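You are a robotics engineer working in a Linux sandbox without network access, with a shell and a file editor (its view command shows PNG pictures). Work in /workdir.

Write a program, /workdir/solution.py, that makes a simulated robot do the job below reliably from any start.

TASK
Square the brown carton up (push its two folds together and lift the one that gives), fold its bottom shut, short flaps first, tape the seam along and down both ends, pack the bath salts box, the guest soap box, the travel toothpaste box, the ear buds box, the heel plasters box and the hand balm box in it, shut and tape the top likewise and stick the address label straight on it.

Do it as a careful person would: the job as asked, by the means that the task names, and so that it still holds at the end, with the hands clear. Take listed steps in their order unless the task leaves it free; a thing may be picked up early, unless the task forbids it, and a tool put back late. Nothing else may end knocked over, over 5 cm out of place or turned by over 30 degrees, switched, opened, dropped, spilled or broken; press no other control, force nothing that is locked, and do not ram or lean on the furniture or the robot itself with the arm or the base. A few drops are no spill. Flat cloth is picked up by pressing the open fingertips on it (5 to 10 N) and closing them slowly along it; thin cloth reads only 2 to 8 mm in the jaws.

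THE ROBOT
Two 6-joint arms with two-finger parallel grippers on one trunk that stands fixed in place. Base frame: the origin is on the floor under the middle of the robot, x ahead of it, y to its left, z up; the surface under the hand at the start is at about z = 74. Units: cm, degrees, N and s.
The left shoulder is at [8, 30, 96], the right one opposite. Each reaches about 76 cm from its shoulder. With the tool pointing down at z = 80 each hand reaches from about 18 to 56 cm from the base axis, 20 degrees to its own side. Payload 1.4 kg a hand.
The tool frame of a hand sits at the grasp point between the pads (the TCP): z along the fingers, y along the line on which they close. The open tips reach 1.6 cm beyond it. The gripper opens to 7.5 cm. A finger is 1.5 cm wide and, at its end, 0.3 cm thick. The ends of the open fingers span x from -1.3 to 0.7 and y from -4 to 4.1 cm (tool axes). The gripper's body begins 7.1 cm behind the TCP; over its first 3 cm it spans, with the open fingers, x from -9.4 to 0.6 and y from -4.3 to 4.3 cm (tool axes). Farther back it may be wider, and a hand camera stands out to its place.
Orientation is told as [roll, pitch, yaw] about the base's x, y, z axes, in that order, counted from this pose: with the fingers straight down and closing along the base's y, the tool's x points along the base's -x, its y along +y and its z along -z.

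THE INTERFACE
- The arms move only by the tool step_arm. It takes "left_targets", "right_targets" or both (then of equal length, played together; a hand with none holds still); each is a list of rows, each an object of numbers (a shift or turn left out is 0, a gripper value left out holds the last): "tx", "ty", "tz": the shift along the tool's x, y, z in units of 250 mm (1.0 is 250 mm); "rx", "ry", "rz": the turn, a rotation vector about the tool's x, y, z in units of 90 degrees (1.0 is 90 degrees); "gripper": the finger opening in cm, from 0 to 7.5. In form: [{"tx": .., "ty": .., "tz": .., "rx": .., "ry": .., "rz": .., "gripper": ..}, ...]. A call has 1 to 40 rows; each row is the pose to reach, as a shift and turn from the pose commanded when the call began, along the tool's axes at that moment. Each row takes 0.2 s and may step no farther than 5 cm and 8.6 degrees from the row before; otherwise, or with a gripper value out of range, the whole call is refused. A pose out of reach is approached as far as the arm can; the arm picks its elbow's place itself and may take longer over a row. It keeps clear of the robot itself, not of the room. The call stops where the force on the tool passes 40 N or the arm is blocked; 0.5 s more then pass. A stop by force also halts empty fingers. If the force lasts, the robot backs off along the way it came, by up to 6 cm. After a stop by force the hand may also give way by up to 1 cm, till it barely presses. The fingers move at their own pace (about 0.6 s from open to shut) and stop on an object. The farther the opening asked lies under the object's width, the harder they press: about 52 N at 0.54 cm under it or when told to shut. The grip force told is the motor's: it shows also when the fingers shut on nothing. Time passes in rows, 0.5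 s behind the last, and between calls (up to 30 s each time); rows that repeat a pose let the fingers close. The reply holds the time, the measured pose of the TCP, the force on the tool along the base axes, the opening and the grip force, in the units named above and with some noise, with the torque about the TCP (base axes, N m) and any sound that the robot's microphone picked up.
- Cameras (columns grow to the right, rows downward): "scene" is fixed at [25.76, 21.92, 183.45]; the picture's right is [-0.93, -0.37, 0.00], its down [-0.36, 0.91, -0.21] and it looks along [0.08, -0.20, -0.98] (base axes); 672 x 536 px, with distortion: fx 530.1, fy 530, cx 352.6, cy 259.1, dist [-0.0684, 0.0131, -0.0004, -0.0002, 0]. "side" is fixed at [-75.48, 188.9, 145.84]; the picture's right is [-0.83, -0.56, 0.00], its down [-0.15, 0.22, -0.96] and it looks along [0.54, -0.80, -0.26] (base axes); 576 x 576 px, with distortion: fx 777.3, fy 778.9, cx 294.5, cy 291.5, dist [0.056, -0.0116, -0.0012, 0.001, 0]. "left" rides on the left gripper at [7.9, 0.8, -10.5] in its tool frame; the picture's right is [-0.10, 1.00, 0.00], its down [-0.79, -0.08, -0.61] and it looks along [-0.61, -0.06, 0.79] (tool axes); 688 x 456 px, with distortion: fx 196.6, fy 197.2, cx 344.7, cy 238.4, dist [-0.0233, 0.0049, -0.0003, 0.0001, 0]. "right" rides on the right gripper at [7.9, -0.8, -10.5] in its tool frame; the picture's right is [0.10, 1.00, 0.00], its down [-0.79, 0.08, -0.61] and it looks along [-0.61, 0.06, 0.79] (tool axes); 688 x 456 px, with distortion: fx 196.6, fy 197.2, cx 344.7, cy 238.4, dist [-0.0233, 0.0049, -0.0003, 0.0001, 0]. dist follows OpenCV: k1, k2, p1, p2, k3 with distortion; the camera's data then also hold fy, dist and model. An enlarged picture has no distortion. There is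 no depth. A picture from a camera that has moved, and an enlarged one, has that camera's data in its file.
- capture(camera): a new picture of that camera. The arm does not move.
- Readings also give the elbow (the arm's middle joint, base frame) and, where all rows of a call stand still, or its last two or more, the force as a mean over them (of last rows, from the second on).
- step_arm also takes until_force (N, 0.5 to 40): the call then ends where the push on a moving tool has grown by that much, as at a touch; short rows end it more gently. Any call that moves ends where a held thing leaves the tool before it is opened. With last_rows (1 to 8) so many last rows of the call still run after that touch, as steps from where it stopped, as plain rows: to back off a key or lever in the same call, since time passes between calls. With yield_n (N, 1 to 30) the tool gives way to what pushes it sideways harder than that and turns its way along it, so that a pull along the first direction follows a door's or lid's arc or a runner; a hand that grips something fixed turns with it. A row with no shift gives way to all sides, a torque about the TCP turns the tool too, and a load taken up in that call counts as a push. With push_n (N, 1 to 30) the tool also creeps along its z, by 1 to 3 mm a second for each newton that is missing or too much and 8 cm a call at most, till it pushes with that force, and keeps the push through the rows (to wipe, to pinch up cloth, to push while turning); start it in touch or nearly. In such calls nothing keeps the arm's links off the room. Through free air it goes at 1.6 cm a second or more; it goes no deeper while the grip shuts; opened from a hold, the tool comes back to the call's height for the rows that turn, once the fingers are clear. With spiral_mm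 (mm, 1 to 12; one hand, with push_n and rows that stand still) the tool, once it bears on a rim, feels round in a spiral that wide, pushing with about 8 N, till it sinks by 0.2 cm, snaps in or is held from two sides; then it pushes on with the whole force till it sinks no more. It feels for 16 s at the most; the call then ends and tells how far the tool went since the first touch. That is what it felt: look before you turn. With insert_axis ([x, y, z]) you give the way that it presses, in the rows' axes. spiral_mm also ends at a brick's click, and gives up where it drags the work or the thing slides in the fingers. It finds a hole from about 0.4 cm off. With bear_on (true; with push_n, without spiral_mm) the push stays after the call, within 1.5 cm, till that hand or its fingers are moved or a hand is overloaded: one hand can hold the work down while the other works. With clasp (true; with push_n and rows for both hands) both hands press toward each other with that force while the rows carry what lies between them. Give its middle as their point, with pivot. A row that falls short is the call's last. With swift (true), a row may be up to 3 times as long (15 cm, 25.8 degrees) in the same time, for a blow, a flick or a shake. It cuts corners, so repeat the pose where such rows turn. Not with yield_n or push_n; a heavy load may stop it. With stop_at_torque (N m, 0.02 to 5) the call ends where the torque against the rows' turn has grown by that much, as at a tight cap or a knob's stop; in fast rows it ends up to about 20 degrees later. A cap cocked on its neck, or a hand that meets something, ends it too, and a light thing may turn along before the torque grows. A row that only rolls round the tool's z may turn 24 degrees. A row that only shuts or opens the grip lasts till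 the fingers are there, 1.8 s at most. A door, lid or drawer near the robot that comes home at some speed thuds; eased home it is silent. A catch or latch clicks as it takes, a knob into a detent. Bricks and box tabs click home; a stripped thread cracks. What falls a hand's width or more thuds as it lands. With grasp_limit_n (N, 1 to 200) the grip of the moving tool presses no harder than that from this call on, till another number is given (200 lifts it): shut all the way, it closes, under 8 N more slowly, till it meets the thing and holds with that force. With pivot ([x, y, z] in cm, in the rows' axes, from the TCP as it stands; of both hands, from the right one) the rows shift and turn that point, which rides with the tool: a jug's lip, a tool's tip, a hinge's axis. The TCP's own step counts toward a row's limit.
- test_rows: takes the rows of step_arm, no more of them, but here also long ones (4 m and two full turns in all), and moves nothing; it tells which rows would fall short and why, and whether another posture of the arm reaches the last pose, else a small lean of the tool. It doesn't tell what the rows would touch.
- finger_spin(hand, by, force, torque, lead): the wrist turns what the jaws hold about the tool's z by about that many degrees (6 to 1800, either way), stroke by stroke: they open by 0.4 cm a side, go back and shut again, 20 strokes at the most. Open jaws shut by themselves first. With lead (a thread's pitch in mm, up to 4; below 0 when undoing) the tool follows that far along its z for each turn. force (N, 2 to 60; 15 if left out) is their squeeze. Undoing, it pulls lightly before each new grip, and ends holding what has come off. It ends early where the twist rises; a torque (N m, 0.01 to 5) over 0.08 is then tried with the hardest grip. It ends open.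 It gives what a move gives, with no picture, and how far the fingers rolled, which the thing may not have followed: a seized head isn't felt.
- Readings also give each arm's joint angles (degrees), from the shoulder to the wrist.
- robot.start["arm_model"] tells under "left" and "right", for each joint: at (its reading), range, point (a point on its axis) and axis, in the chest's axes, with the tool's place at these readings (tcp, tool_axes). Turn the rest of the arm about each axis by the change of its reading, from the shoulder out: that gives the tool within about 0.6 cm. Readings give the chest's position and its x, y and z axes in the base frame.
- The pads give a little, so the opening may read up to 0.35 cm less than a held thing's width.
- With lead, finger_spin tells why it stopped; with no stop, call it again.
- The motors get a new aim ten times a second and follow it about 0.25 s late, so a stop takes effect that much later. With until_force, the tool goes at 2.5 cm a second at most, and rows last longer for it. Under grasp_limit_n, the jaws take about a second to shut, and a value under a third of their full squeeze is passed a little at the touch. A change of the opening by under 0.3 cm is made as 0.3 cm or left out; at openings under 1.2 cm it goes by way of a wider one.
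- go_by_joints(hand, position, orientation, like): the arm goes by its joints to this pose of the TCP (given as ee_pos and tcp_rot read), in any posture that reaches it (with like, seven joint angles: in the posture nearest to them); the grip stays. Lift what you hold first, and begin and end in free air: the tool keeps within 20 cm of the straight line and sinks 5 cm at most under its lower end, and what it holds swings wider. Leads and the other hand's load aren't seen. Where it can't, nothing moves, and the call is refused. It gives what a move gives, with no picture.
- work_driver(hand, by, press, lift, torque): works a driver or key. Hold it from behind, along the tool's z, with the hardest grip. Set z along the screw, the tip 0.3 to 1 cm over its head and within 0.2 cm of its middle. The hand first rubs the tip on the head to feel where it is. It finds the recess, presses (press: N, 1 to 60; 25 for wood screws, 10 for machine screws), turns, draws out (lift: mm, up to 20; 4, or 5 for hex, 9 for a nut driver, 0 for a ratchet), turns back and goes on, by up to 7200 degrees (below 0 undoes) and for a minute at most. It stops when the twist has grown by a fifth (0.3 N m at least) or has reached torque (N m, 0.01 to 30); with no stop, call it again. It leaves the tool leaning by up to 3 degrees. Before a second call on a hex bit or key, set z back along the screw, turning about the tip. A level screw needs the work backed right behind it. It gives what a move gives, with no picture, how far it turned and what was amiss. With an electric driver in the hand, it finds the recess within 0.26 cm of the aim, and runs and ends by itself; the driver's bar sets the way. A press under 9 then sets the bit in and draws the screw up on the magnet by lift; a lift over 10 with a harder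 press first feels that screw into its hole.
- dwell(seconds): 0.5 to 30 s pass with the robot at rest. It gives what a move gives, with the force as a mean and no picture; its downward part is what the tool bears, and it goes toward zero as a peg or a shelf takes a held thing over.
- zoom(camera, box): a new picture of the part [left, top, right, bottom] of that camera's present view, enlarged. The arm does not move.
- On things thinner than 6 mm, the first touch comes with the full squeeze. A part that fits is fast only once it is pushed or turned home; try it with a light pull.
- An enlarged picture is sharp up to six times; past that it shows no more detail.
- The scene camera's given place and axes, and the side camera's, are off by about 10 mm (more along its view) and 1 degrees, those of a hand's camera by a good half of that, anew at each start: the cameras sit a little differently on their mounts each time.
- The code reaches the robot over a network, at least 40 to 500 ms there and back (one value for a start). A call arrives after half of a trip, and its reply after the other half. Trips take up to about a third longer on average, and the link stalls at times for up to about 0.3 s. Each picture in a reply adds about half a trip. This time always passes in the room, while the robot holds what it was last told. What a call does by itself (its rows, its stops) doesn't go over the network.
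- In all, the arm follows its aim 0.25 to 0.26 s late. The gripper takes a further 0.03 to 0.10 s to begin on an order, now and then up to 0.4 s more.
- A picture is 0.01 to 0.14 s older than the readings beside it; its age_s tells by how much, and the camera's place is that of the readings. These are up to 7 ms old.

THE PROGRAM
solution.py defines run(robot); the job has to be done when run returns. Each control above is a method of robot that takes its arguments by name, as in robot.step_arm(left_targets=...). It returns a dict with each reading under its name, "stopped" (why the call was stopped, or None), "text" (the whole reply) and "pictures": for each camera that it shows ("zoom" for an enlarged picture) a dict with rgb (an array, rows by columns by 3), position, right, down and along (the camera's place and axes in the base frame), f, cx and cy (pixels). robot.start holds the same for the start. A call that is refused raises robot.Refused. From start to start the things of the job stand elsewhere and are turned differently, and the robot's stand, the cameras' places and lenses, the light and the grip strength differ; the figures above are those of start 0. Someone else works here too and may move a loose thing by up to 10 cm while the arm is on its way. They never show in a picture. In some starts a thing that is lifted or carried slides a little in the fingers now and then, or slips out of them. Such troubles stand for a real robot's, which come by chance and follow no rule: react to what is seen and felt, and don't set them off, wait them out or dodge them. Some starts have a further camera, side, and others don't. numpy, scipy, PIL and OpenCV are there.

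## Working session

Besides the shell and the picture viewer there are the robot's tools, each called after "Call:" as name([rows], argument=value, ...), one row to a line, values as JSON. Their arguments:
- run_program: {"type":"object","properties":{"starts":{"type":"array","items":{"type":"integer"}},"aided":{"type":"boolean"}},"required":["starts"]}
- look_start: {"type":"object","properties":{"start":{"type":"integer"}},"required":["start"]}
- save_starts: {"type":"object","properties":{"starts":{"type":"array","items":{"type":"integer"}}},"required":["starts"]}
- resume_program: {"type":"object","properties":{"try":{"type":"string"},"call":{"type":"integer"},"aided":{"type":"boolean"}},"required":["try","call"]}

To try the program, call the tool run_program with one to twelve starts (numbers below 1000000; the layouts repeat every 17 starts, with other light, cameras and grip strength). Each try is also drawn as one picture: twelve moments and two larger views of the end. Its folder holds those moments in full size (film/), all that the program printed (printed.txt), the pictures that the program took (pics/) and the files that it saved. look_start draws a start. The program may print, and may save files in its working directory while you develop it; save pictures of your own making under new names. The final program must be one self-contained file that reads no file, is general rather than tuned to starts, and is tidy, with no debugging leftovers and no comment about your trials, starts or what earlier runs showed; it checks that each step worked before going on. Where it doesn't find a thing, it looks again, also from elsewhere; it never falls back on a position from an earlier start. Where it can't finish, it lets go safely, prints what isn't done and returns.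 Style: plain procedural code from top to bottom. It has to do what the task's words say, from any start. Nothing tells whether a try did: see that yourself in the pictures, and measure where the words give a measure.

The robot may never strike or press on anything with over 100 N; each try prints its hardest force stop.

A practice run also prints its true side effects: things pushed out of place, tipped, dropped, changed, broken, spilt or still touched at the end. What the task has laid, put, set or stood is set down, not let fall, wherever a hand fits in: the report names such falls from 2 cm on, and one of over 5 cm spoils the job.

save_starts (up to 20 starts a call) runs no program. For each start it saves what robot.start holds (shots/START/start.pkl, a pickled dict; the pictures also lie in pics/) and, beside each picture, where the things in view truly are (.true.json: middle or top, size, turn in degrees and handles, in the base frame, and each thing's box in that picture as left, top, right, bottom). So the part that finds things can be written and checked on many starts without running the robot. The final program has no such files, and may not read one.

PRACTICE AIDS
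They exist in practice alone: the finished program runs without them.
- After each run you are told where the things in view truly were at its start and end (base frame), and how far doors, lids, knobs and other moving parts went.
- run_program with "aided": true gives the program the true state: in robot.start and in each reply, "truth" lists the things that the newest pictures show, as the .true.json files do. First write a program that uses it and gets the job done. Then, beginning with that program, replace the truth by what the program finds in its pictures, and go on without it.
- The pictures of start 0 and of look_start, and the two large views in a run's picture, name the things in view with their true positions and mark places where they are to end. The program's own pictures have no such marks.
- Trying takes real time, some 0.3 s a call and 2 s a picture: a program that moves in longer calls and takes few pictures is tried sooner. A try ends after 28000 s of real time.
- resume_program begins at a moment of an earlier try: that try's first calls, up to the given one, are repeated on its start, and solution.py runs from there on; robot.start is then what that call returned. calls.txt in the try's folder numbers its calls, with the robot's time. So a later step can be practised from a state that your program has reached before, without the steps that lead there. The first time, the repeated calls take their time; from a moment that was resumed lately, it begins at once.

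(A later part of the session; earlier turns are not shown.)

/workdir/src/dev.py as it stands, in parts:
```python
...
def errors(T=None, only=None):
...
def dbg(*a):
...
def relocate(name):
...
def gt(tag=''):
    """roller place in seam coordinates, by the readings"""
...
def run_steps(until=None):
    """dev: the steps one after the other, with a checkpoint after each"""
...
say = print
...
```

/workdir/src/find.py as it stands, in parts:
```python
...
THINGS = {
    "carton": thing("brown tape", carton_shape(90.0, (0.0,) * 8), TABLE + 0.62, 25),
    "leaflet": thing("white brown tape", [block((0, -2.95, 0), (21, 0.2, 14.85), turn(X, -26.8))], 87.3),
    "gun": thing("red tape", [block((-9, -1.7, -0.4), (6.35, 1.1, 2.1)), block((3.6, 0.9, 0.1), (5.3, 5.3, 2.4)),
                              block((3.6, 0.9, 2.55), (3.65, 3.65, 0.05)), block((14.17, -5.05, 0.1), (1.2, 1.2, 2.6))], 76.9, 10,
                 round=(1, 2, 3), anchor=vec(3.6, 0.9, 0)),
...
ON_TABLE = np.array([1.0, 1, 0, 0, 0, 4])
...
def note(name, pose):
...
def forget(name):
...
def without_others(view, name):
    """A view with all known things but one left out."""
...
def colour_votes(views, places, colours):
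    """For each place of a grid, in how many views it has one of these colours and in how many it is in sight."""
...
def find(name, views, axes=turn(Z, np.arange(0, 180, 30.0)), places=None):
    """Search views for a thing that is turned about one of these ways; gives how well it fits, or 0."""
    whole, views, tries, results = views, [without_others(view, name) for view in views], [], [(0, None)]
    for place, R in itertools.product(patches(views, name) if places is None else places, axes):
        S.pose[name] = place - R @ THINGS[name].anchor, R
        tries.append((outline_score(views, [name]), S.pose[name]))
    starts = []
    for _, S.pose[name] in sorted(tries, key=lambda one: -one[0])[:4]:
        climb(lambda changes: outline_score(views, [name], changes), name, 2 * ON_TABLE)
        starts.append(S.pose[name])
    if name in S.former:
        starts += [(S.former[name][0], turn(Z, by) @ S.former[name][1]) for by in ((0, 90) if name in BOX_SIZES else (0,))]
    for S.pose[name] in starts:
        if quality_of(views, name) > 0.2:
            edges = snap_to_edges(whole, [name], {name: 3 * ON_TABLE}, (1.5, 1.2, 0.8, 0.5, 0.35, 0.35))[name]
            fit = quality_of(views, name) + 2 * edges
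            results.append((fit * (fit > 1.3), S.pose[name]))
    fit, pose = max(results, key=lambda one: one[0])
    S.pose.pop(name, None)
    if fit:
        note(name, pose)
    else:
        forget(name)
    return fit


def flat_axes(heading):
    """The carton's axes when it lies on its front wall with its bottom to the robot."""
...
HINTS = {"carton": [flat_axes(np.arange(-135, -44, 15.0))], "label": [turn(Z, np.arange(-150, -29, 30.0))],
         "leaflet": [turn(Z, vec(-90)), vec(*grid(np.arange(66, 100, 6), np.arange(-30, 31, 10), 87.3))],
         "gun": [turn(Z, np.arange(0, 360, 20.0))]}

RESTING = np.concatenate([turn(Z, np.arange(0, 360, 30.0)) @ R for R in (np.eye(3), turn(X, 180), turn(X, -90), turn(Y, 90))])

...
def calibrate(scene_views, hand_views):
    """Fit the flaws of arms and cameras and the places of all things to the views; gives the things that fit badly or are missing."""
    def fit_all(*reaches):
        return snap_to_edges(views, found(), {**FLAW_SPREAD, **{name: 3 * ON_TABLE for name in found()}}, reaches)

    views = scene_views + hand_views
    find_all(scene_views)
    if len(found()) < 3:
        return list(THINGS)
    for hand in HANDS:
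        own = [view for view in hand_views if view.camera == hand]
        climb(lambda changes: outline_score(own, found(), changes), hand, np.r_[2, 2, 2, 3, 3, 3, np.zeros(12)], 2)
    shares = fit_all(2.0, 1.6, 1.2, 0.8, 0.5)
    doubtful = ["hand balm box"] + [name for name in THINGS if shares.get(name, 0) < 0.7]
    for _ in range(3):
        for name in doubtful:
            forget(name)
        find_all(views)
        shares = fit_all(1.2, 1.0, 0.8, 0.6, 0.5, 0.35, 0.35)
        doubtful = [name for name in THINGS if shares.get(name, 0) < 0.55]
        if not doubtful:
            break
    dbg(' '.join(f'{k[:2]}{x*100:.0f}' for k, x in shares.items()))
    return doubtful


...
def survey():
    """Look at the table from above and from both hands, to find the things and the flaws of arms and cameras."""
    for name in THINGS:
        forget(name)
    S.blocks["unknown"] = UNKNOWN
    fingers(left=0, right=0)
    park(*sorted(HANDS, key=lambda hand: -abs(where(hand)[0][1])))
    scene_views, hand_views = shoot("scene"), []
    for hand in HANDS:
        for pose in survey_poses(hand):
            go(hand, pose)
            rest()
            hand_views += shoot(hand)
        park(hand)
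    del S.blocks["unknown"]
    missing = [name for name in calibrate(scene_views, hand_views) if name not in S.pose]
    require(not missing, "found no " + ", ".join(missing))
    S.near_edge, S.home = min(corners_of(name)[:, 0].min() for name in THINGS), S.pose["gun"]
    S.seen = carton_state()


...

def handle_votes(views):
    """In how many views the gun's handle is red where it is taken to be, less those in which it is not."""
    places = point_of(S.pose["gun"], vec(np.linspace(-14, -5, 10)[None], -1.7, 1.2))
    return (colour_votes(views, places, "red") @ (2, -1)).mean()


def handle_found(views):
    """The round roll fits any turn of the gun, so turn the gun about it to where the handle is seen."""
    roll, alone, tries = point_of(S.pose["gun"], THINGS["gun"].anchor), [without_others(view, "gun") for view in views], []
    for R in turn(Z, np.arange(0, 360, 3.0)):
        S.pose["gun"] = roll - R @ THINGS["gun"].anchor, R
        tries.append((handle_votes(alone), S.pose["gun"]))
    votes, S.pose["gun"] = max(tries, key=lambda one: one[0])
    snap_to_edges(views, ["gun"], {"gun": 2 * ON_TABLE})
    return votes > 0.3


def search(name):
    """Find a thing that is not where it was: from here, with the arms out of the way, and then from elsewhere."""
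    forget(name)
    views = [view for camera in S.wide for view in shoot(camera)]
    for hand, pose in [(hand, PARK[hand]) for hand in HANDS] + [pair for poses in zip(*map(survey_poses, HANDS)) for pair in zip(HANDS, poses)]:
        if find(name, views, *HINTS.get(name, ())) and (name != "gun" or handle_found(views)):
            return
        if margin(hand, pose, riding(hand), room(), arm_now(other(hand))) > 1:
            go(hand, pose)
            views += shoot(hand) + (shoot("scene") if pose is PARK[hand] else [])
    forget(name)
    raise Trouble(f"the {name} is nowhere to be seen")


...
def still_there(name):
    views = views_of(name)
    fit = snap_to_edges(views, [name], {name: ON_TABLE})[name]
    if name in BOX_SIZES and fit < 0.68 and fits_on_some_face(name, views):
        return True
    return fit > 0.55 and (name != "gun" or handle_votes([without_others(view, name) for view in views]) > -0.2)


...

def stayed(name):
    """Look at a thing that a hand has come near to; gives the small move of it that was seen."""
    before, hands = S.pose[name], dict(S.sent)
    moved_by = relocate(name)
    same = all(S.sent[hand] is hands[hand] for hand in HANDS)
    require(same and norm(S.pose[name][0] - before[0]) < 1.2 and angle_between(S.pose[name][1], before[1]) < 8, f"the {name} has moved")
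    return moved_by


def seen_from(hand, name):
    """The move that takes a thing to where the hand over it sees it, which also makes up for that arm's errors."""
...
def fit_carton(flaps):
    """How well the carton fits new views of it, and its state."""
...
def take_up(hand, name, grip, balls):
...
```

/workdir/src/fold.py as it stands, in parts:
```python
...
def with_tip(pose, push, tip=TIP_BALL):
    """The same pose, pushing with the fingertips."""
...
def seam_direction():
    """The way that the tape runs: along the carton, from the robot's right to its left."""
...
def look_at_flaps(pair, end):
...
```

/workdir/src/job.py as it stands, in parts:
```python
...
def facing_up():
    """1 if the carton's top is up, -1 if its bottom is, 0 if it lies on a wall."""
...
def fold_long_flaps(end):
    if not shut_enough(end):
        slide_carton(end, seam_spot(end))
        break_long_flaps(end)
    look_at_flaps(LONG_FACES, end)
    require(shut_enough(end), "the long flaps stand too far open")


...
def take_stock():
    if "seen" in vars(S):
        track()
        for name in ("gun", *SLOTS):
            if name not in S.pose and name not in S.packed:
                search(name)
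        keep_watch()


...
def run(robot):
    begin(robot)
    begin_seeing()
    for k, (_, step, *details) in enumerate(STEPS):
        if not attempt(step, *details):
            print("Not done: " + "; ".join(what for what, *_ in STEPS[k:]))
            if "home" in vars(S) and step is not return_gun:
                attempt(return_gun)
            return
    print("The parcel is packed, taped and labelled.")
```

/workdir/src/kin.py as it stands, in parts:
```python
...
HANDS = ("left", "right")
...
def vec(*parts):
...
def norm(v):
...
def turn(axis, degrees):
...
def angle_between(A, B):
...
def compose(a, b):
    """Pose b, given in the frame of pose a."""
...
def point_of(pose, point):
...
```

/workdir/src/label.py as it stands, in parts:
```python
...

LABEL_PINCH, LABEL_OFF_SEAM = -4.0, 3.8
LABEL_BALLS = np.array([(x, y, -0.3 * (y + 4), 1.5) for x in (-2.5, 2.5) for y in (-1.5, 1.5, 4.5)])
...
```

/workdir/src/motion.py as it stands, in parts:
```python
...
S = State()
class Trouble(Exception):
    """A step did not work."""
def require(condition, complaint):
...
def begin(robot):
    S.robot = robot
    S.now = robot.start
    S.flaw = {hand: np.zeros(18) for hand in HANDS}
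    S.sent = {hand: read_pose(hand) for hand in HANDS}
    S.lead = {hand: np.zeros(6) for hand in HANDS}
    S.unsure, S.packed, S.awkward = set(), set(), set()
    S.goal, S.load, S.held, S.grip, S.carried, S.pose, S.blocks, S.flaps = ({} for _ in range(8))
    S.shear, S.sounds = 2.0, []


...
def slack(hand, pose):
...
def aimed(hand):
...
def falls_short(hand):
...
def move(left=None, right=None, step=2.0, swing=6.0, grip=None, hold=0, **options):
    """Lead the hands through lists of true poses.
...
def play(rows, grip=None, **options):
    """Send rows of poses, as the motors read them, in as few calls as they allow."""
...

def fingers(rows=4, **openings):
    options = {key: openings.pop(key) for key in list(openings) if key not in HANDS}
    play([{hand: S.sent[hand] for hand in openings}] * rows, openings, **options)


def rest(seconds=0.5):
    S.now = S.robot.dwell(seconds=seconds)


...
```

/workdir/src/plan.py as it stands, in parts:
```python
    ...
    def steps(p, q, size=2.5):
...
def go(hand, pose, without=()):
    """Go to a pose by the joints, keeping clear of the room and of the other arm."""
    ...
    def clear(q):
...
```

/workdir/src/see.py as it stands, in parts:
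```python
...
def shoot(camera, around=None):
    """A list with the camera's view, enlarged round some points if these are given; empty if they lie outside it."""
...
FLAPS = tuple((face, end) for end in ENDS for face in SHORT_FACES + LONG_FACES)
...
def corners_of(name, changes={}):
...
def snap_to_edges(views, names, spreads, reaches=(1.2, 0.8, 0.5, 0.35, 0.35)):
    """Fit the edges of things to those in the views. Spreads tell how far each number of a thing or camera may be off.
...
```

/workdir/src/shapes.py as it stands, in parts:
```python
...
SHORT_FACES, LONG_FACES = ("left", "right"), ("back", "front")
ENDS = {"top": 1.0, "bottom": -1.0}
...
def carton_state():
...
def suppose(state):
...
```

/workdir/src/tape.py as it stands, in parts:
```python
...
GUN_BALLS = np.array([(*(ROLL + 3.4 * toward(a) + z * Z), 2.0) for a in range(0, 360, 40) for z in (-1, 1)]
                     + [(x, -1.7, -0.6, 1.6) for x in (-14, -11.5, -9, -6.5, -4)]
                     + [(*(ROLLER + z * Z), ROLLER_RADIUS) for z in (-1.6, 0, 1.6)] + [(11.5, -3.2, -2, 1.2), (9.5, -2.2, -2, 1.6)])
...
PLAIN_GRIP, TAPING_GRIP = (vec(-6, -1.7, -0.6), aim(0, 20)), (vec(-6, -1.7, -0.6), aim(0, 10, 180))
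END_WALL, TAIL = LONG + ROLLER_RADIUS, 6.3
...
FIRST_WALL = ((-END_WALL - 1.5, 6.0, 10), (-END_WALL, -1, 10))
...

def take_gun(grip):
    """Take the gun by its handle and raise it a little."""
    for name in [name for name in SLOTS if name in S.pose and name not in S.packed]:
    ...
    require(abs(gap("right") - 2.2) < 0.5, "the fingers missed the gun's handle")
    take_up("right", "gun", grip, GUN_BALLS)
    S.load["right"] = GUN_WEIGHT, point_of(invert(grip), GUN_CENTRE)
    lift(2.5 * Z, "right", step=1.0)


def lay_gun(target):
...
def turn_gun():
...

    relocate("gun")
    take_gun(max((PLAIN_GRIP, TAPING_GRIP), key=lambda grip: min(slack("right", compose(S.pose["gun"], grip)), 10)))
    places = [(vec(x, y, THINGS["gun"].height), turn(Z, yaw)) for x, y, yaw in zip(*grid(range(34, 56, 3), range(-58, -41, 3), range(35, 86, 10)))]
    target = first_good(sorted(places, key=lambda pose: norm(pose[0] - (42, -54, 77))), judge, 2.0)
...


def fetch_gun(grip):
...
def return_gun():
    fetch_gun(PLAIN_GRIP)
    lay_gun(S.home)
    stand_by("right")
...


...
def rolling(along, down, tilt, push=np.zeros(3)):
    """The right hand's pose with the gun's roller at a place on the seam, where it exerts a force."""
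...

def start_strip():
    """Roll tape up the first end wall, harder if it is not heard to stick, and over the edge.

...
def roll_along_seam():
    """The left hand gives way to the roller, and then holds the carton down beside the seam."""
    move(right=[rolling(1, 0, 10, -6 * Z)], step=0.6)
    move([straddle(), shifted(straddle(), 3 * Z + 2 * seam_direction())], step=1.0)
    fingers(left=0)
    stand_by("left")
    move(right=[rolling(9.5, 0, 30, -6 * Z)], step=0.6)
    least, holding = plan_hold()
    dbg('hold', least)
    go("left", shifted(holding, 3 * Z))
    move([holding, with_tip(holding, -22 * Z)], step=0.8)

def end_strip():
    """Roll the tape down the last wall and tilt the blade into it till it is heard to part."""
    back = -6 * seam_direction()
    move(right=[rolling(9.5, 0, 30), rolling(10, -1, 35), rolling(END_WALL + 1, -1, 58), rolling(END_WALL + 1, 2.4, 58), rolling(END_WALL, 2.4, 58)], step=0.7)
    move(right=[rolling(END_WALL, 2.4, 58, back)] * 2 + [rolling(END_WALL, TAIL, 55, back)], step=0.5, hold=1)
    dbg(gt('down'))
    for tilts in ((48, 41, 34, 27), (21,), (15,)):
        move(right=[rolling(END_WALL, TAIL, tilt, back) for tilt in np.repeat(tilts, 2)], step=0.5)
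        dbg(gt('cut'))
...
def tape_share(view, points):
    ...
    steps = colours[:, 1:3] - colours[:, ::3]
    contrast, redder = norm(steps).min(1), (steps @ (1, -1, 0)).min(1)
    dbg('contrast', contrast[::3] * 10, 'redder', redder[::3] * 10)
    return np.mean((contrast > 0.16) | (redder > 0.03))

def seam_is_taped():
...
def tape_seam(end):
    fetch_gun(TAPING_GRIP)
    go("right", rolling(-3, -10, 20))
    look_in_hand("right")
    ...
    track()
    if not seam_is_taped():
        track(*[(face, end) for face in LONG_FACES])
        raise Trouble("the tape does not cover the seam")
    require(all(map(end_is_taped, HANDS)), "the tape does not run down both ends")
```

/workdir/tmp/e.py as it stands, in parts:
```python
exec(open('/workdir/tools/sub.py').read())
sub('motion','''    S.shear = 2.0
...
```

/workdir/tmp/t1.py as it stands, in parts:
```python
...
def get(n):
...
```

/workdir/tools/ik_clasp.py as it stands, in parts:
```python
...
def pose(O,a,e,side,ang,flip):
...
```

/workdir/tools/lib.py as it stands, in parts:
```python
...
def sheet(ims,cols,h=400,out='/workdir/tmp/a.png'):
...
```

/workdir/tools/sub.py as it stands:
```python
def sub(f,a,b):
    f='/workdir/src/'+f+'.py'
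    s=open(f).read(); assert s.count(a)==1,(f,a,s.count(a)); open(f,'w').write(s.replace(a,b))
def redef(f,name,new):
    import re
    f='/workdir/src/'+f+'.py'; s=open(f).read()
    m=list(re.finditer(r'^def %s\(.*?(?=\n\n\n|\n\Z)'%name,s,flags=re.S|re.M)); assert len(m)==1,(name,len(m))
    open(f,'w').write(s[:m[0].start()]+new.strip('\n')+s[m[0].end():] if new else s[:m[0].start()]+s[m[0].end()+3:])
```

View /workdir/tmp/a.png

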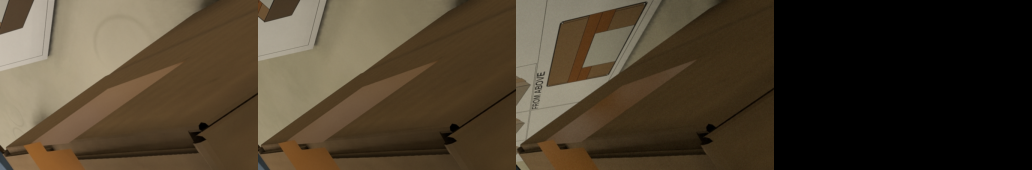

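```bash
cd /workdir && rm -f log.txt && python3 - <<'E'
exec(open('/workdir/tools/sub.py').read())
redef('tape','start_strip','''def lay_tape(way, *stages):
    """Roll through some stages, pushing one way, and harder from then on if no tape is heard to come off the roll."""
    move(right=[rolling(*stage, S.push * way) for stage in stages], step=0.6)
    dbg(gt('laid'), S.push)
    if "rip" not in S.sounds:
        S.push = min(S.push + 2, 12)


def start_strip():
    """Roll tape up the first end wall and over its edge.

    The roller must be rising when it takes hold, or the strip tears off again."""
    go("right", rolling(*FIRST_WALL[0]))
    for S.push in (7, 9, 11):
        ahead = S.push * seam_direction()
        move(right=[rolling(-END_WALL - 0.8, 5.0, 10), rolling(-END_WALL - 0.6, 7.0, 10)], step=0.6)
        move(right=[rolling(-END_WALL, 6.6, 10), rolling(-END_WALL, 5.4, 10, ahead), rolling(-END_WALL, 3.9, 10, ahead)], step=0.6)
        dbg(gt('press'))
        if S.sounds[-1:] == ["rip"]:
            break
    move(right=[rolling(-END_WALL, 2.2, 10, ahead), rolling(-END_WALL, 2.2, 10)], step=0.6)
    S.push += 1
    for landing in (-9.5, -8.7, -7.5):
        move(right=[rolling(-END_WALL - 0.5, -1.5, 10), rolling(landing, -1.5, 10)], step=0.6)
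        dbg(gt('above'))
        landing += np.clip(falls_short("right") @ seam_direction(), 0, 2.5)
        move(right=[rolling(landing, -1.5, 10), rolling(landing, 0, 10)], step=0.6)
        dbg(gt('landed'))
        lay_tape(-Z, (landing, 0, 10), (landing + 2.5, 0, 10))
        if falls_short("right") @ seam_direction() < 2.4:
            return
''')
sub('tape','''    move(right=[rolling(1, 0, 10, -6 * Z)], step=0.6)
''','''    lay_tape(-Z, (1, 0, 10))
''')
sub('tape','''    move(right=[rolling(9.5, 0, 30, -6 * Z)], step=0.6)
''','''    lay_tape(-Z, (9.5, 0, 30))
''')
sub('tape','''    back = -6 * seam_direction()
''','''    back = -seam_direction()
''')
sub('tape','''    move(right=[rolling(END_WALL, 2.4, 58, back)] * 2 + [rolling(END_WALL, TAIL, 55, back)], step=0.5, hold=1)
    dbg(gt('down'))
''','''    S.push -= 1
    lay_tape(back, (END_WALL, 2.4, 58), (END_WALL, 2.4, 58), (END_WALL, 4.4, 57))
    lay_tape(back, (END_WALL, TAIL, 55), (END_WALL, TAIL, 55))
''')
sub('tape','''rolling(END_WALL, TAIL, tilt, back) for''','''rolling(END_WALL, TAIL, tilt, 6 * back) for''')
sub('tape','''    contrast, redder = norm(steps).min(1), (steps @ (1, -1, 0)).min(1)
    dbg('contrast', contrast[::3] * 10, 'redder', redder[::3] * 10)
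    return np.mean((contrast > 0.16) | (redder > 0.03))''','''    brighter, redder = steps.mean(-1).min(1), (steps @ (1, -1, 0)).min(1)
    dbg('brighter', brighter[::3] * 10, 'redder', redder[::3] * 10)
    return np.mean((brighter > 0.08) | (redder > 0.03))''')
sub('tape','''    if not seam_is_taped():
        track(*[(face, end) for face in LONG_FACES])
        raise Trouble("the tape does not cover the seam")
''','''    require(seam_is_taped(), "the tape does not cover the seam")
''')
sub('tape','''    take_up("right", "gun", grip, GUN_BALLS)
''','''    S.home = S.home or S.pose["gun"]
    take_up("right", "gun", grip, GUN_BALLS)
''')
sub('tape','''    fetch_gun(PLAIN_GRIP)
    lay_gun(S.home)''','''    fetch_gun(handier_grip(S.home))
    lay_gun(S.home)''')
sub('tape','''    take_gun(max((PLAIN_GRIP, TAPING_GRIP), key=lambda grip: min(slack("right", compose(S.pose["gun"], grip)), 10)))
''','''    take_gun(handier_grip(S.pose["gun"]))
''')
sub('tape','''def take_gun(grip):''','''def handier_grip(pose):
    return max((PLAIN_GRIP, TAPING_GRIP), key=lambda grip: min(slack("right", compose(pose, grip)), 10))


def take_gun(grip):''')
sub('find','''    S.near_edge, S.home = min(corners_of(name)[:, 0].min() for name in THINGS), S.pose["gun"]
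    S.seen = carton_state()''','''    S.near_edge, S.seen = min(corners_of(name)[:, 0].min() for name in THINGS), carton_state()''')
sub('motion','''    S.shear, S.sounds = 2.0, []''','''    S.shear, S.sounds, S.home, S.seen = 2.0, [], None, None''')
sub('job','''            if "home" in vars(S) and step is not return_gun:''','''            if S.home and step is not return_gun:''')
sub('job','''    if "seen" in vars(S):
        track()''','''    if S.seen:
        track(*[(face, end) for face, end in FLAPS if face in LONG_FACES and ENDS[end] == facing_up() and S.flaps.get((face, end), 0) > 20])''')
# the gun's handle is checked in every search for it
sub('find','''    S.pose.pop(name, None)
    if fit:
        note(name, pose)
    else:
        forget(name)
    return fit
''','''    S.pose.pop(name, None)
    if fit:
        note(name, pose)
    if fit and (name != "gun" or handle_found(whole)):
        return fit
    forget(name)
    return 0
''')
sub('find','''        if find(name, views, *HINTS.get(name, ())) and (name != "gun" or handle_found(views)):''','''        if find(name, views, *HINTS.get(name, ())):''')
sub('find','''RESTING = np.concatenate([turn(Z, np.arange(0, 360, 30.0)) @ R for R in (np.eye(3), turn(X, 180), turn(X, -90), turn(Y, 90))])''',
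'''RESTING = [turn(Z, np.arange(0, 360, 20.0)) @ R for R in (np.eye(3), turn(X, 180), turn(X, -90), turn(Y, 90))]''')
redef('find','track','''def find_carton(views, state):
    """Search views for the carton, folded as in this state, on any of its sides."""
    results = []
    for axes in RESTING if state[1] > 55 else [flat_axes(np.arange(-180, 0, 15.0))]:
        suppose(state)
        fit = find("carton", views, axes)
        results.append((fit, carton_state() if fit else state))
    fit, best = max(results, key=lambda one: one[0])
    suppose(best)
    return fit


def track(*flaps):
    """Look anew at the carton: its place, its shear and the angles of these flaps.

    If it is not as expected, search for it and look again, with the arms ever farther out of the way."""
    expected, fits = carton_state(), []
    for retreat, hands in ((park, ()), (stand_by, HANDS), (park, HANDS)):
        retreat(*hands)
        fits.append(fit_carton(flaps))
        if fits[-1][0] < 0.6:
            views = [view for camera in S.wide for view in shoot(camera)]
            fits += [fit_carton(flaps) for state in (expected, S.seen) if find_carton(views, state)]
        fit, state = max(fits, key=lambda one: one[0])
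        suppose(state if fit > 0.45 else expected)
        if fit > 0.6:
            break
    require(fit > 0.45, "the carton is not to be made out")
    S.seen = state
    return fit
''')
redef('find','stayed','''def stayed(name):
    """Look at a thing that a hand has come near to; gives the small move of it that was seen."""
    before, goals = S.pose[name], {hand: aimed(hand) for hand in HANDS}
    moved_by = relocate(name)
    require(norm(S.pose[name][0] - before[0]) < 1.2 and angle_between(S.pose[name][1], before[1]) < 8, f"the {name} has moved")
    for hand, goal in goals.items():
        if norm(aimed(hand)[0] - goal[0]) > 0.5:
            go(hand, goal)
    return moved_by
''')
redef('motion','fingers','''def fingers(rows=4, **openings):
    """Open or shut the fingers; their jolt at a touch can stop the call, and then they are told once more."""
    options = {key: openings.pop(key) for key in list(openings) if key not in HANDS}
    try:
        play([{hand: S.sent[hand] for hand in openings}] * rows, openings, **options)
    except Trouble:
        play([{hand: S.sent[hand] for hand in openings}] * rows, openings, **options)
''')
sub('label','LABEL_PINCH, LABEL_OFF_SEAM = -4.0, 3.8','LABEL_PINCH, LABEL_OFF_SEAM = -4.2, 3.8')
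E
cat > exp/t2.py <<'E'
def main():
    S.home = S.__dict__.get('home')
    run_steps(S.step + 1)
E
grep -n "S.seen\|S.home" src/*.py | cut -c1-140; python3 build.py exp/t2.py runs/110_start24/ck_08.pkl; python3 tools/sv.py 2>&1 | head -0; sed -n 1,30p tools/surv.py | cut -c1-200
```

```text
src/find.py:189:    S.near_edge, S.seen = min(corners_of(name)[:, 0].min() for name in THINGS), carton_state()
src/find.py:351:            fits += [fit_carton(flaps) for state in (expected, S.seen) if find_carton(views, state)]
src/find.py:357:    S.seen = state
src/job.py:109:    if S.seen:
src/job.py:147:            if S.home and step is not return_gun:
src/motion.py:29:    S.shear, S.sounds, S.home, S.seen = 2.0, [], None, None
src/tape.py:40:    S.home = S.home or S.pose["gun"]
src/tape.py:81:    fetch_gun(handier_grip(S.home))
src/tape.py:82:    lay_gun(S.home)
src/tape.py:85:    require(norm(S.pose["gun"][0] - S.home[0]) < 3 and angle_between(S.pose["gun"][1], S.home[1]) < 15, "the gun is not back"
resume runs/110_start24 call 332
exec(open('/workdir/tmp/t1.py').read().split("if __name__")[0])
print=say
for n in map(int,sys.argv[1].split(',')):
    sc,H,T=get(n); S.pose.clear(); S.blocks.clear(); S.former.clear(); S.flaw={k:v*0 for k,v in S.flaw.items()}; S.shear=2.0; S.flaps={}
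    for v in sc+H: v.placed=[None]
    bad=calibrate(sc,H); e=errors(T)
    print(n,bad,[x for x in e.split('|') if 'gun' in x or 'MISS' in x or max(abs(float(y))/k for y,k in zip(x[6:].split(',') if x[:3]!='gun' else '000',(.6,.6,4)))>1])
```

```bash
cd /workdir && export OMP_NUM_THREADS=1 OPENBLAS_NUM_THREADS=1; cat tmp/t1.py | head -20 | cut -c1-220; (python3 tools/surv.py 0,1,2,3,4,5,6,7,8,9,10,11,12,13,14,15,16 > tmp/surv.out 2>&1 &) ; sleep 1
```

```text
exec(open('/workdir/tools/sv.py').read())
def get(n):
    if os.path.exists(f'runs/078_start{n}'): sc,H,T=load_run(f'runs/078_start{n}')
    else:
        L=load(f'runs/077_start{n}/survey.pkl'); sc=[make_view('scene',L['scene'])]; H=hand_views(L); T=L['truth']
    S.flaw,P=pickle.load(open(f'tmp/cal_{n}.pkl','rb'))
    for k,p in P.items(): note(k,p)
    return sc,H,T
if __name__=='__main__':
  ims=[]
  for n in range(17):
    sc,H,T=get(n); v=sc[0]
    P=vec(*np.meshgrid(np.arange(115,0,-0.4),np.arange(90,-90,-0.4),indexing='ij'),74)
    px,_=project(v.lens,view_pose(v),P)
    im=np.clip(cv2.remap(v.rgb,px.astype(np.float32),None,cv2.INTER_LINEAR),0,255).astype(np.uint8)
    for y in range(-80,81,20): cv2.line(im,(int((90-y)/0.4),0),(int((90-y)/0.4),8),(255,0,0),1)
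    for x in range(20,101,20): cv2.line(im,(0,int((115-x)/0.4)),(8,int((115-x)/0.4)),(255,0,0),1)
    cv2.putText(im,str(n),(15,25),0,0.7,(255,0,0),2)
    ims.append(im)
  sheet(ims,4)
```

Call:
resume_program(try="runs/110_start24", call=332, aided=true)

```text
start 24: the program ran to its end; ended at 1145 s after 136 calls; force stops 0; side effects: none; picture: runs/111_start24/film.png
truly, at the start (base frame, cm): brown carton middle [38.1, 9.2, 74.2], turned -78.0 degrees; bath salts box middle [40.6, 51.7, 76.0], turned -42.0 degrees; brown carton inside top [33.7, 8.3, 81.8], turned -78.0 degrees; guest soap box middle [27.6, 51.5, 75.5], turned -87.0 degrees; travel toothpaste box middle [55.1, 23.8, 75.4], turned -69.0 degrees; ear buds box middle [63.3, -14.5, 75.9], turned 100.0 degrees; heel plasters box middle [32.1, 32.9, 75.2], turned 76.0 degrees; hand balm box middle [45.9, -24.6, 76.0], turned 106.0 degrees; address label middle [55.3, 41.4, 81.5], turned -101.0 degrees; red tape gun middle [46.8, -38.3, 76.9], turned -5.0 degrees; brown carton left bottom flap middle [29.0, 10.9, 74.8], turned to 0.0 degrees (shut 90.0, open 0.0); brown carton left wall middle [37.4, 12.7, 74.8], turned to 2.0 degrees (shut 90.0, open 0.0); brown carton front bottom flap middle [29.4, 7.4, 74.2], turned to 0.0 degrees (shut 90.0, open 0.0); brown carton right bottom flap middle [33.6, -10.6, 74.4], turned to -0.0 degrees (shut 90.0, open 0.0); brown carton left top flap middle [45.7, 14.4, 74.8], turned to 0.0 degrees (shut 90.0, open 0.0); brown carton back bottom flap middle [32.5, -7.3, 75.1], turned to 0.0 degrees (shut 90.0, open 0.0)
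truly, at the end (base frame, cm): brown carton middle [47.3, -16.9, 86.6], turned -20.0 degrees; bath salts box middle [40.6, 51.7, 76.0], turned -42.0 degrees; brown carton inside top [49.8, -9.7, 91.1], turned -20.0 degrees; guest soap box middle [27.6, 51.5, 75.5], turned -87.0 degrees; travel toothpaste box middle [55.5, 27.8, 75.4], turned -2.0 degrees; ear buds box middle [63.1, -36.3, 75.9], turned -2.0 degrees; heel plasters box middle [32.1, 32.9, 75.2], turned 76.0 degrees; hand balm box middle [51.6, -36.3, 76.0], turned 173.0 degrees; address label middle [55.3, 41.4, 81.5], turned -101.0 degrees; brown carton front bottom flap middle [48.5, -13.3, 91.7], turned to 90.1 degrees (shut 90.0, open 0.0); red tape gun middle [43.1, -56.1, 76.9], turned 32.0 degrees; brown carton left bottom flap middle [43.2, -7.5, 91.3], turned to 90.2 degrees (shut 90.0, open 0.0); brown carton front top flap middle [47.3, -16.9, 77.8], turned to -0.2 degrees (shut 90.0, open 0.0); label feeder middle [57.8, 40.9, 77.7], turned -101.0 degrees; brown carton right bottom flap middle [57.1, -12.1, 91.2], turned to 91.3 degrees (shut 90.0, open 0.0); brown carton left wall middle [39.6, -6.0, 86.6], turned to 87.4 degrees (shut 90.0, open 0.0)
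truly, parts that move: brown carton left bottom flap turns from 90 (shut) to 0 (open) degrees: 0 at the start, -0.2 to 145.7 on the way, 90.2 at the end; brown carton left wall turns from 90 (shut) to 0 (open) degrees: 2 at the start, 2 to 134.5 on the way, 87.4 at the end; brown carton front bottom flap turns from 90 (shut) to 0 (open) degrees: 0 at the start, -0.9 to 90.3 on the way, 90.1 at the end; brown carton right bottom flap turns from 90 (shut) to 0 (open) degrees: -0 at the start, -0 to 150.5 on the way, 91.3 at the end; brown carton left top flap turns from 90 (shut) to 0 (open) degrees: 0 at the start, 0 to 3.9 on the way, 0.9 at the end; brown carton back bottom flap turns from 90 (shut) to 0 (open) degrees: 0 at the start, -12.9 to 90.3 on the way, 90.3 at the end; brown carton front top flap turns from 90 (shut) to 0 (open) degrees: 0 at the start, -0.5 to 1.6 on the way, -0.2 at the end; brown carton back wall turns from 90 (shut) to 0 (open) degrees: 178 at the start, 45.5 to 178 on the way, 92.6 at the end
393 tape the bottom Trouble: the tape does not run down both ends
ALL DONE
```

```bash
cd /workdir && cat runs/111_start24/log.txt | cut -c1-200; cat tmp/surv.out; python3 - <<'E'
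exec(open('tools/lib.py').read())
import glob
fs=sorted(glob.glob('runs/111_start24/s_*'))
sheet([np.array(Image.open(f).convert('RGB')) for f in fs],5,220)
E
```

```text
334 SEEN gun 0.0,0.6,-1 moved 0.2
338 SEEN gun 0.2,0.2,0 moved 0.4
345 in hand fit 83.9
345 INHAND gun prior [-0.7  0.2  0.6] seen [-0.6  0.3  0.3] turned 2.8
347 TRACK true [49.8 -8.2 86.6] hd -26 up [-0.  0. -1.] th 87 bb=34 fb=53 lb=89 rb=91 | prior (0.1,0.3,-0.0) hd 0.3 sh -1 lb+4 | seen (0.1,0.2,-0.0) hd 0.2 sh 0 lb+4 0.89
  [call 354 heard: rip]
354 press roller [-11.6   0.1  -4.9] b=8 C [45.8, -15.5, 86.6] -26.0
  [call 355 heard: rip]
356 above roller [-11.5   0.2   1.9] b=13 C [45.8, -15.5, 86.6] -26.0
357 landed roller [-9.2 -0.4  0.8] b=11 C [45.9, -15.5, 86.6] -26.0
  [call 358 heard: rip, rip]
358 laid roller [-7.5  0.   0.1] b=12 C [46.1, -15.0, 86.6] -26.0 8
  [call 359 heard: rip, rip]
359 laid roller [-0.5  0.   0.1] b=12 C [46.1, -15.0, 86.6] -26.0 8
  [call 364 heard: rip, rip, rip, rip]
364 laid roller [ 9.   0.3 -0.1] b=30 C [46.1, -15.0, 86.6] -26.0 8
364 hold 3.1
  [call 370 heard: rip]
370 laid roller [11.8  0.4 -3.9] b=58 C [46.7, -16.1, 86.6] -22.0 7
371 laid roller [11.7  0.3 -5.8] b=57 C [46.7, -16.1, 86.6] -22.0 7
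  [call 372 heard: snap]
372 cut roller [11.9 -0.5 -5.3] b=28 C [46.9, -15.8, 86.6] -22.0
386 TRACK true [50.  -8.9 86.6] hd -22 up [ 0.  0. -1.] th 87 fb=90 lb=90 rb=91 | prior (-0.2,1.0,-0.0) hd -3.4 sh 0  | seen (0.0,0.3,-0.0) hd 0.2 sh -1  0.7
387 brighter [-2.7 -2.9 -2.5 -2.5 -2.7] redder [2.1 1.9 2.1 2.  2. ]
393 brighter [-2.7 -0.1 -0.3] redder [ 2.   0.  -0.1]
393 TROUBLE Trouble('the tape does not run down both ends') @ tape_seam:2313 > require:191  th=87.4 fb=90 lb=90 rb=91 [46.8, -15.9, 86.6] -22.0 90
Trouble: the tape does not run down both ends
399 TRACK true [50.  -8.9 86.6] hd -22 up [ 0.  0. -1.] th 87 fb=90 lb=90 rb=91 | prior (0.0,0.3,-0.0) hd 0.2 sh -1  | seen (-0.0,0.3,-0.0) hd 0.3 sh -1 fb-16 0.67
402 SEEN gun 0.1,0.8,-1 moved 0.6
406 SEEN gun 0.2,0.3,0 moved 0.5
413 in hand fit 75.4
413 INHAND gun prior [-0.7  0.4  0.9] seen [-0.6  0.2  0.4] turned 1.1
415 TRACK true [50.  -8.9 86.6] hd -22 up [-0.  0. -1.] th 87 bb=90 fb=90 lb=90 rb=91 | prior (0.0,0.3,-0.0) hd 0.1 sh -1 bb-48 fb-16 | seen (0.1,0.2,-0.0) hd 0.2 sh 0 bb-48 fb-16 0.8
  [call 422 heard: rip]
422 press roller [-11.6   0.3  -4.7] b=8 C [46.7, -16.4, 86.6] -22.0
  [call 423 heard: rip]
424 above roller [-9.3  0.2  0.8] b=9 C [46.7, -16.4, 86.6] -22.0
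425 landed roller [-9.7 -0.   0.4] b=11 C [46.7, -16.4, 86.6] -22.0
  [call 426 heard: rip, rip]
426 laid roller [-8.2  0.   0.1] b=12 C [46.7, -16.4, 86.6] -22.0 8
  [call 427 heard: rip, rip]
427 laid roller [-0.7 -0.   0. ] b=12 C [46.7, -16.4, 86.6] -22.0 8
  [call 432 heard: rip, rip, rip, rip, rip]
432 laid roller [ 9.1  0.3 -0.2] b=30 C [46.7, -16.3, 86.6] -22.0 8
432 hold 3.0
  [call 438 heard: rip]
438 laid roller [11.5  0.6 -3.7] b=59 C [47.2, -17.0, 86.6] -20.0 7
  [call 439 heard: rip]
439 laid roller [11.5  0.4 -5.3] b=57 C [47.2, -17.0, 86.6] -20.0 7
  [call 440 heard: snap]
440 cut roller [11.8 -0.2 -5.7] b=28 C [47.3, -16.8, 86.6] -20.0
454 TRACK true [50.2 -9.8 86.6] hd -20 up [ 0.  0. -1.] th 87 fb=90 lb=90 rb=91 | prior (-0.0,1.1,-0.0) hd -2.3 sh 0  | seen (0.0,0.2,-0.0) hd 0.3 sh -2  0.66
455 brighter [-2.5 -2.8 -2.8 -2.5 -2.7] redder [2.1 2.  1.9 1.9 2.1]
461 brighter [-2.8 -2.4 -2.8] redder [2.  2.  2.1]
467 brighter [-0.8 -0.3 -0.7] redder [1.3 1.3 1.2]
DONE tape the bottom cpu 8 == checkpoint 09 at call 467 t=1144.7
== checkpoint end at call 468 t=1144.7
 ca95 le90 gu74 la93 he80 tr87 gu94 ba88 ha93 ea89
0 [] ['gun 0.2,-0.1,1']
 ca91 le83 gu75 la96 he91 tr77 gu87 ba85 ha86 ea86
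1 [] []
 ca93 le88 gu81 la96 he91 tr77 gu91 ba82 ha90 ea82
2 [] []
 ca93 le90 gu75 la91 he95 tr80 gu81 ba90 ha90 ea91
3 [] []
 ca95 le88 la86 he93 tr92 gu87 ba88 ha94 ea87
4 ['gun'] ['gun MISSING']
 ca91 le92 gu81 la96 he85 tr78 gu93 ba91 ha90 ea87
5 [] ['gun 0.2,0.2,-1']
 ca92 le88 gu82 la96 he87 tr92 gu93 ba88 ha87 ea87
6 [] []
 ca94 le89 gu63 la93 he89 tr76 gu85 ba82 ha87 ea87
7 [] ['bath  -0.2,0.7,-0', 'gun 0.0,0.6,-6', 'label -0.1,0.7,1']
 ca92 le83 gu83 la93 he91 tr92 gu93 ba89 ha90 ea81
8 [] []
 ca93 le88 gu74 la94 he94 tr88 gu84 ba88 ha87 ea85
9 [] []
 ca90 le75 gu69 la85 he82 tr74 gu85 ba70 ha77 ea83
10 [] ['gun 0.2,-0.1,-1', 'leafl 0.8,0.1,0']
 ca94 le85 gu73 la93 he88 tr88 gu93 ba91 ha92 ea86
11 [] []
 ca90 le85 gu77 la91 he91 tr88 gu85 ba86 ha89 ea86
12 [] ['gun 0.0,-0.0,0']
 ca96 le89 la92 he87 tr79 gu88 ba87 ha87 ea89
13 ['gun'] []
 ca90 le77 gu79 la93 he84 tr58 gu85 ba83 ha90 ea88
14 [] ['gun 0.1,-0.1,-1']
 ca87 le80 gu72 la94 he87 tr81 gu89 ba83 ha84 ea84
15 [] ['gun 0.1,0.1,-2']
 ca95 le82 la88 he86 tr91 gu89 ba86 ha92 ea89
16 ['gun'] ['gun MISSING']
```

View /workdir/tmp/a.png

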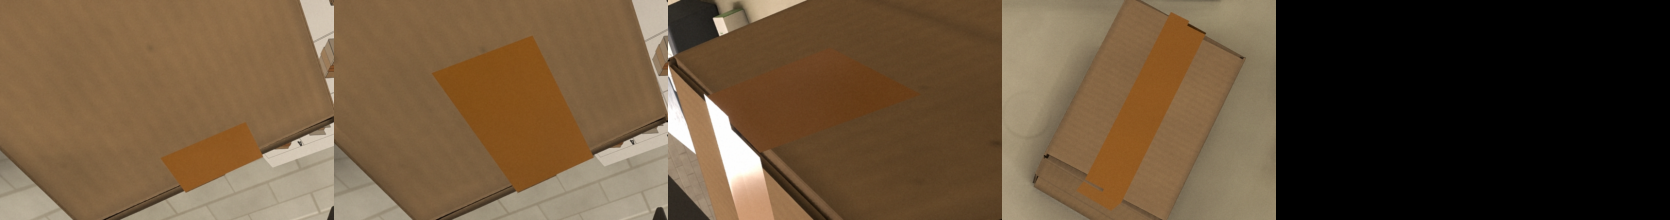

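```bash
cd /workdir && export OMP_NUM_THREADS=1 OPENBLAS_NUM_THREADS=1; cat > tmp/f2.py <<'E'
exec(open('/workdir/tmp/t1.py').read().split("if __name__")[0])
for n in range(17):
    S.pose.clear(); S.blocks.clear()
    sc,H,T=get(n)
    for v in sc+H: v.placed=[None]
    if 'gun' not in S.pose: say(n,'no gun'); continue
    V=[without_others(v,'gun') for v in sc+H]
    places = point_of(S.pose["gun"], vec(np.linspace(-14, -5, 10)[None], -1.7, 1.2))
    say(n, errors(T,['gun']), ' '.join(f"{a:.1f}/{b:.1f}" for v in V for a,b in [colour_votes([v],places,'red').mean((0,1))] if b>0.1), round(handle_votes(V),2))
E
python3 tmp/f2.py; rm -f log.txt
```

```text
0 gun 0.2,-0.1,0 0.9/1.0 0.4/1.0 0.6/1.0 0.5/1.0 0.6/0.7 0.3/0.5 0.9/0.9 0.1/1.0 0.8/0.9 1.0/1.0 0.6/1.0 0.3/1.0 0.7/1.0 0.2/0.2 3.47
1  0.8/1.0 0.2/1.0 0.4/1.0 0.3/1.0 0.2/1.0 0.3/0.3 0.4/0.8 1.0/1.0 0.1/0.2 0.2/1.0 0.6/1.0 -0.7
2  1.0/1.0 0.0/0.3 0.6/1.0 0.3/1.0 0.8/1.0 0.6/1.0 1.52
3  0.9/1.0 0.2/1.0 0.3/1.0 0.2/1.0 0.3/1.0 0.7/0.8 0.9/0.9 0.9/1.0 0.2/1.0 0.38
4 gun 0.1,0.1,-2 0.4/1.0 0.0/0.8 0.2/1.0 0.1/1.0 0.0/1.0 0.2/1.0 -3.81
5 gun 0.2,0.2,-1 0.8/1.0 0.1/0.8 0.3/1.0 0.2/1.0 0.1/1.0 0.1/1.0 -2.79
6  0.8/1.0 0.1/0.6 0.5/1.0 0.4/1.0 0.1/1.0 0.4/1.0 -0.75
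7 gun 0.1,0.2,0 1.0/1.0 0.2/0.8 0.4/1.0 0.3/1.0 0.3/1.0 0.1/0.2 0.1/0.5 1.0/1.0 0.1/0.7 0.1/1.0 0.5/1.0 -1.1
8  0.6/1.0 0.0/0.2 0.1/1.0 0.0/0.9 0.1/1.0 0.1/1.0 -3.28
9  1.0/1.0 0.2/1.0 0.2/0.3 0.3/1.0 0.9/1.0 0.5/1.0 1.08
10 gun 0.2,-0.1,-1 0.7/1.0 0.2/1.0 0.4/1.0 0.3/1.0 0.1/0.1 0.1/0.7 -1.34
11  0.7/1.0 0.3/1.0 0.7/1.0 0.6/1.0 1.0/1.0 0.3/0.3 0.5/0.5 0.7/1.0 2.77
12 gun 0.0,-0.0,0 0.6/1.0 0.0/1.0 0.0/1.0 0.1/1.0 0.2/1.0 0.7/0.8 0.5/0.5 0.9/0.9 0.1/0.6 0.1/1.0 -2.22
13  0.7/1.0 0.0/0.7 0.2/1.0 0.0/1.0 0.3/1.0 0.1/1.0 -3.29
14 gun 0.1,-0.1,-1 0.8/1.0 0.1/0.9 0.4/1.0 0.2/1.0 0.2/1.0 0.5/1.0 -1.66
15 gun 0.1,-0.1,-0 0.3/0.4 0.2/1.0 0.2/1.0 0.3/1.0 0.2/1.0 0.0/0.8 0.2/1.0 0.3/1.0 -3.98
16 gun 0.1,-0.4,1 0.6/1.0 0.1/1.0 0.2/1.0 0.2/1.0 0.5/0.8 0.0/0.1 0.0/0.3 0.6/0.6 0.2/0.8 0.4/1.0 0.1/0.9 -2.75
```

```bash
cd /workdir && export OMP_NUM_THREADS=1 OPENBLAS_NUM_THREADS=1; python3 - <<'E'
exec(open('/workdir/tools/sub.py').read())
redef('find','handle_votes','''def handle_votes(views):
    """In how many views the gun's handle is red where it is taken to be, and in how many that place is in sight."""
    places = point_of(S.pose["gun"], vec(np.linspace(-14, -5, 10)[None], -1.7, 1.2))
    return colour_votes(views, places, "red").mean((0, 1))
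''')
sub('find','''        tries.append((handle_votes(alone), S.pose["gun"]))
    votes, S.pose["gun"] = max(tries, key=lambda one: one[0])
    snap_to_edges(views, ["gun"], {"gun": 2 * ON_TABLE})
    return votes > 0.3''','''        red, in_sight = handle_votes(alone)
        tries.append((red / (in_sight + 0.5), S.pose["gun"]))
    share, S.pose["gun"] = max(tries, key=lambda one: one[0])
    snap_to_edges(views, ["gun"], {"gun": 2 * ON_TABLE})
    return share > 0.09''')
sub('find','''handle_votes([without_others(view, name) for view in views]) > -0.2)''','''handle_votes([without_others(view, name) for view in views]) @ (2, -1) > -0.2)''')
sub('find','''doubtful = ["hand balm box"] + [''','''doubtful = ["gun", "hand balm box"] + [''')
sub('job','''        track(*[(face, end) for face, end in FLAPS if face in LONG_FACES and ENDS[end] == facing_up() and S.flaps.get((face, end), 0) > 20])''','''        track()''')
sub('tape','''    fetch_gun(TAPING_GRIP)
    go("right", rolling(-3, -10, 20))''','''    look_at_flaps(LONG_FACES, end)
    fetch_gun(TAPING_GRIP)
    go("right", rolling(-3, -10, 20))''')
sub('tape','''    move([holding, with_tip(holding, -22 * Z)], step=0.8)''','''    move([holding, with_tip(holding, -21 * Z), with_tip(holding, 4 * seam_direction() - 21 * Z)], step=0.8)''')
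sub('tape','''    lay_tape(back, (END_WALL, 2.4, 58), (END_WALL, 2.4, 58), (END_WALL, 4.4, 57))
    lay_tape(back, (END_WALL, TAIL, 55), (END_WALL, TAIL, 55))
''','''    lay_tape(back, (END_WALL, 2.4, 58), (END_WALL, 3.7, 57), step=0.3)
    for down in (5.0, TAIL):
        lay_tape(back, (END_WALL, down, 56), step=0.3)
''')
sub('tape','''def lay_tape(way, *stages):''','''def lay_tape(way, *stages, step=0.6):''')
sub('tape','''    move(right=[rolling(*stage, S.push * way) for stage in stages], step=0.6)''','''    move(right=[rolling(*stage, S.push * way) for stage in stages], step=step)''')
E
python3 build.py exp/t2.py runs/110_start24/ck_08.pkl; (python3 tools/surv.py 0,1,2,3,4,5,6,7,8,9,10,11,12,13,14,15,16 > tmp/surv.out 2>&1 &) ; sleep 1
```

```text
resume runs/110_start24 call 332
```

Call:
resume_program(try="runs/110_start24", call=332, aided=true)

```text
start 24: the program ran to its end; ended at 971 s after 72 calls; force stops 0; side effects: none; picture: runs/112_start24/film.png
truly, at the start (base frame, cm): brown carton middle [38.1, 9.2, 74.2], turned -78.0 degrees; bath salts box middle [40.6, 51.7, 76.0], turned -42.0 degrees; brown carton inside top [33.7, 8.3, 81.8], turned -78.0 degrees; guest soap box middle [27.6, 51.5, 75.5], turned -87.0 degrees; travel toothpaste box middle [55.1, 23.8, 75.4], turned -69.0 degrees; ear buds box middle [63.3, -14.5, 75.9], turned 100.0 degrees; heel plasters box middle [32.1, 32.9, 75.2], turned 76.0 degrees; hand balm box middle [45.9, -24.6, 76.0], turned 106.0 degrees; address label middle [55.3, 41.4, 81.5], turned -101.0 degrees; red tape gun middle [46.8, -38.3, 76.9], turned -5.0 degrees; brown carton left bottom flap middle [29.0, 10.9, 74.8], turned to 0.0 degrees (shut 90.0, open 0.0);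 brown carton left wall middle [37.4, 12.7, 74.8], turned to 2.0 degrees (shut 90.0, open 0.0); brown carton front bottom flap middle [29.4, 7.4, 74.2], turned to 0.0 degrees (shut 90.0, open 0.0); brown carton right bottom flap middle [33.6, -10.6, 74.4], turned to -0.0 degrees (shut 90.0, open 0.0); brown carton left top flap middle [45.7, 14.4, 74.8], turned to 0.0 degrees (shut 90.0, open 0.0); brown carton back bottom flap middle [32.5, -7.3, 75.1], turned to 0.0 degrees (shut 90.0, open 0.0)
truly, at the end (base frame, cm): brown carton middle [46.6, -15.5, 86.6], turned -23.0 degrees; bath salts box middle [40.6, 51.7, 76.0], turned -42.0 degrees; brown carton inside top [49.7, -8.5, 91.1], turned -23.0 degrees; guest soap box middle [27.6, 51.5, 75.5], turned -87.0 degrees; travel toothpaste box middle [55.5, 27.8, 75.4], turned -2.0 degrees; ear buds box middle [63.1, -36.3, 75.9], turned -2.0 degrees; heel plasters box middle [32.1, 32.9, 75.2], turned 76.0 degrees; hand balm box middle [51.6, -36.3, 76.0], turned 173.0 degrees; address label middle [55.3, 41.4, 81.5], turned -101.0 degrees; brown carton front bottom flap middle [48.1, -12.0, 91.7], turned to 90.2 degrees (shut 90.0, open 0.0); red tape gun middle [43.0, -56.1, 76.9], turned 35.0 degrees; label feeder middle [57.8, 40.9, 77.7], turned -101.0 degrees; brown carton front top flap middle [46.6, -15.6, 77.8], turned to -0.3 degrees (shut 90.0, open 0.0); brown carton left bottom flap middle [43.2, -5.8, 91.3], turned to 90.3 degrees (shut 90.0, open 0.0); brown carton right bottom flap middle [56.8, -11.4, 91.2], turned to 91.4 degrees (shut 90.0, open 0.0); brown carton left wall middle [39.7, -4.2, 86.6], turned to 87.4 degrees (shut 90.0, open 0.0)
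truly, parts that move: brown carton left bottom flap turns from 90 (shut) to 0 (open) degrees: 0 at the start, 0 to 90.3 on the way, 90.3 at the end; brown carton left wall turns from 90 (shut) to 0 (open) degrees: 2 at the start, 2 to 87.4 on the way, 87.4 at the end; brown carton front bottom flap turns from 90 (shut) to 0 (open) degrees: 0 at the start, 0 to 90.3 on the way, 90.2 at the end; brown carton right bottom flap turns from 90 (shut) to 0 (open) degrees: -0 at the start, -0 to 91.4 on the way, 91.4 at the end; brown carton left top flap turns from 90 (shut) to 0 (open) degrees: 0 at the start, 0 to 1 on the way, 0.9 at the end; brown carton back bottom flap turns from 90 (shut) to 0 (open) degrees: 0 at the start, 0 to 90.3 on the way, 90.3 at the end; brown carton front top flap turns from 90 (shut) to 0 (open) degrees: 1.6 at the start, -0.3 to 1.6 on the way, -0.3 at the end; brown carton right wall turns from 90 (shut) to 0 (open) degrees: 87.4 at the start, 87.4 to 87.4 on the way, 87.4 at the end
ALL DONE
```

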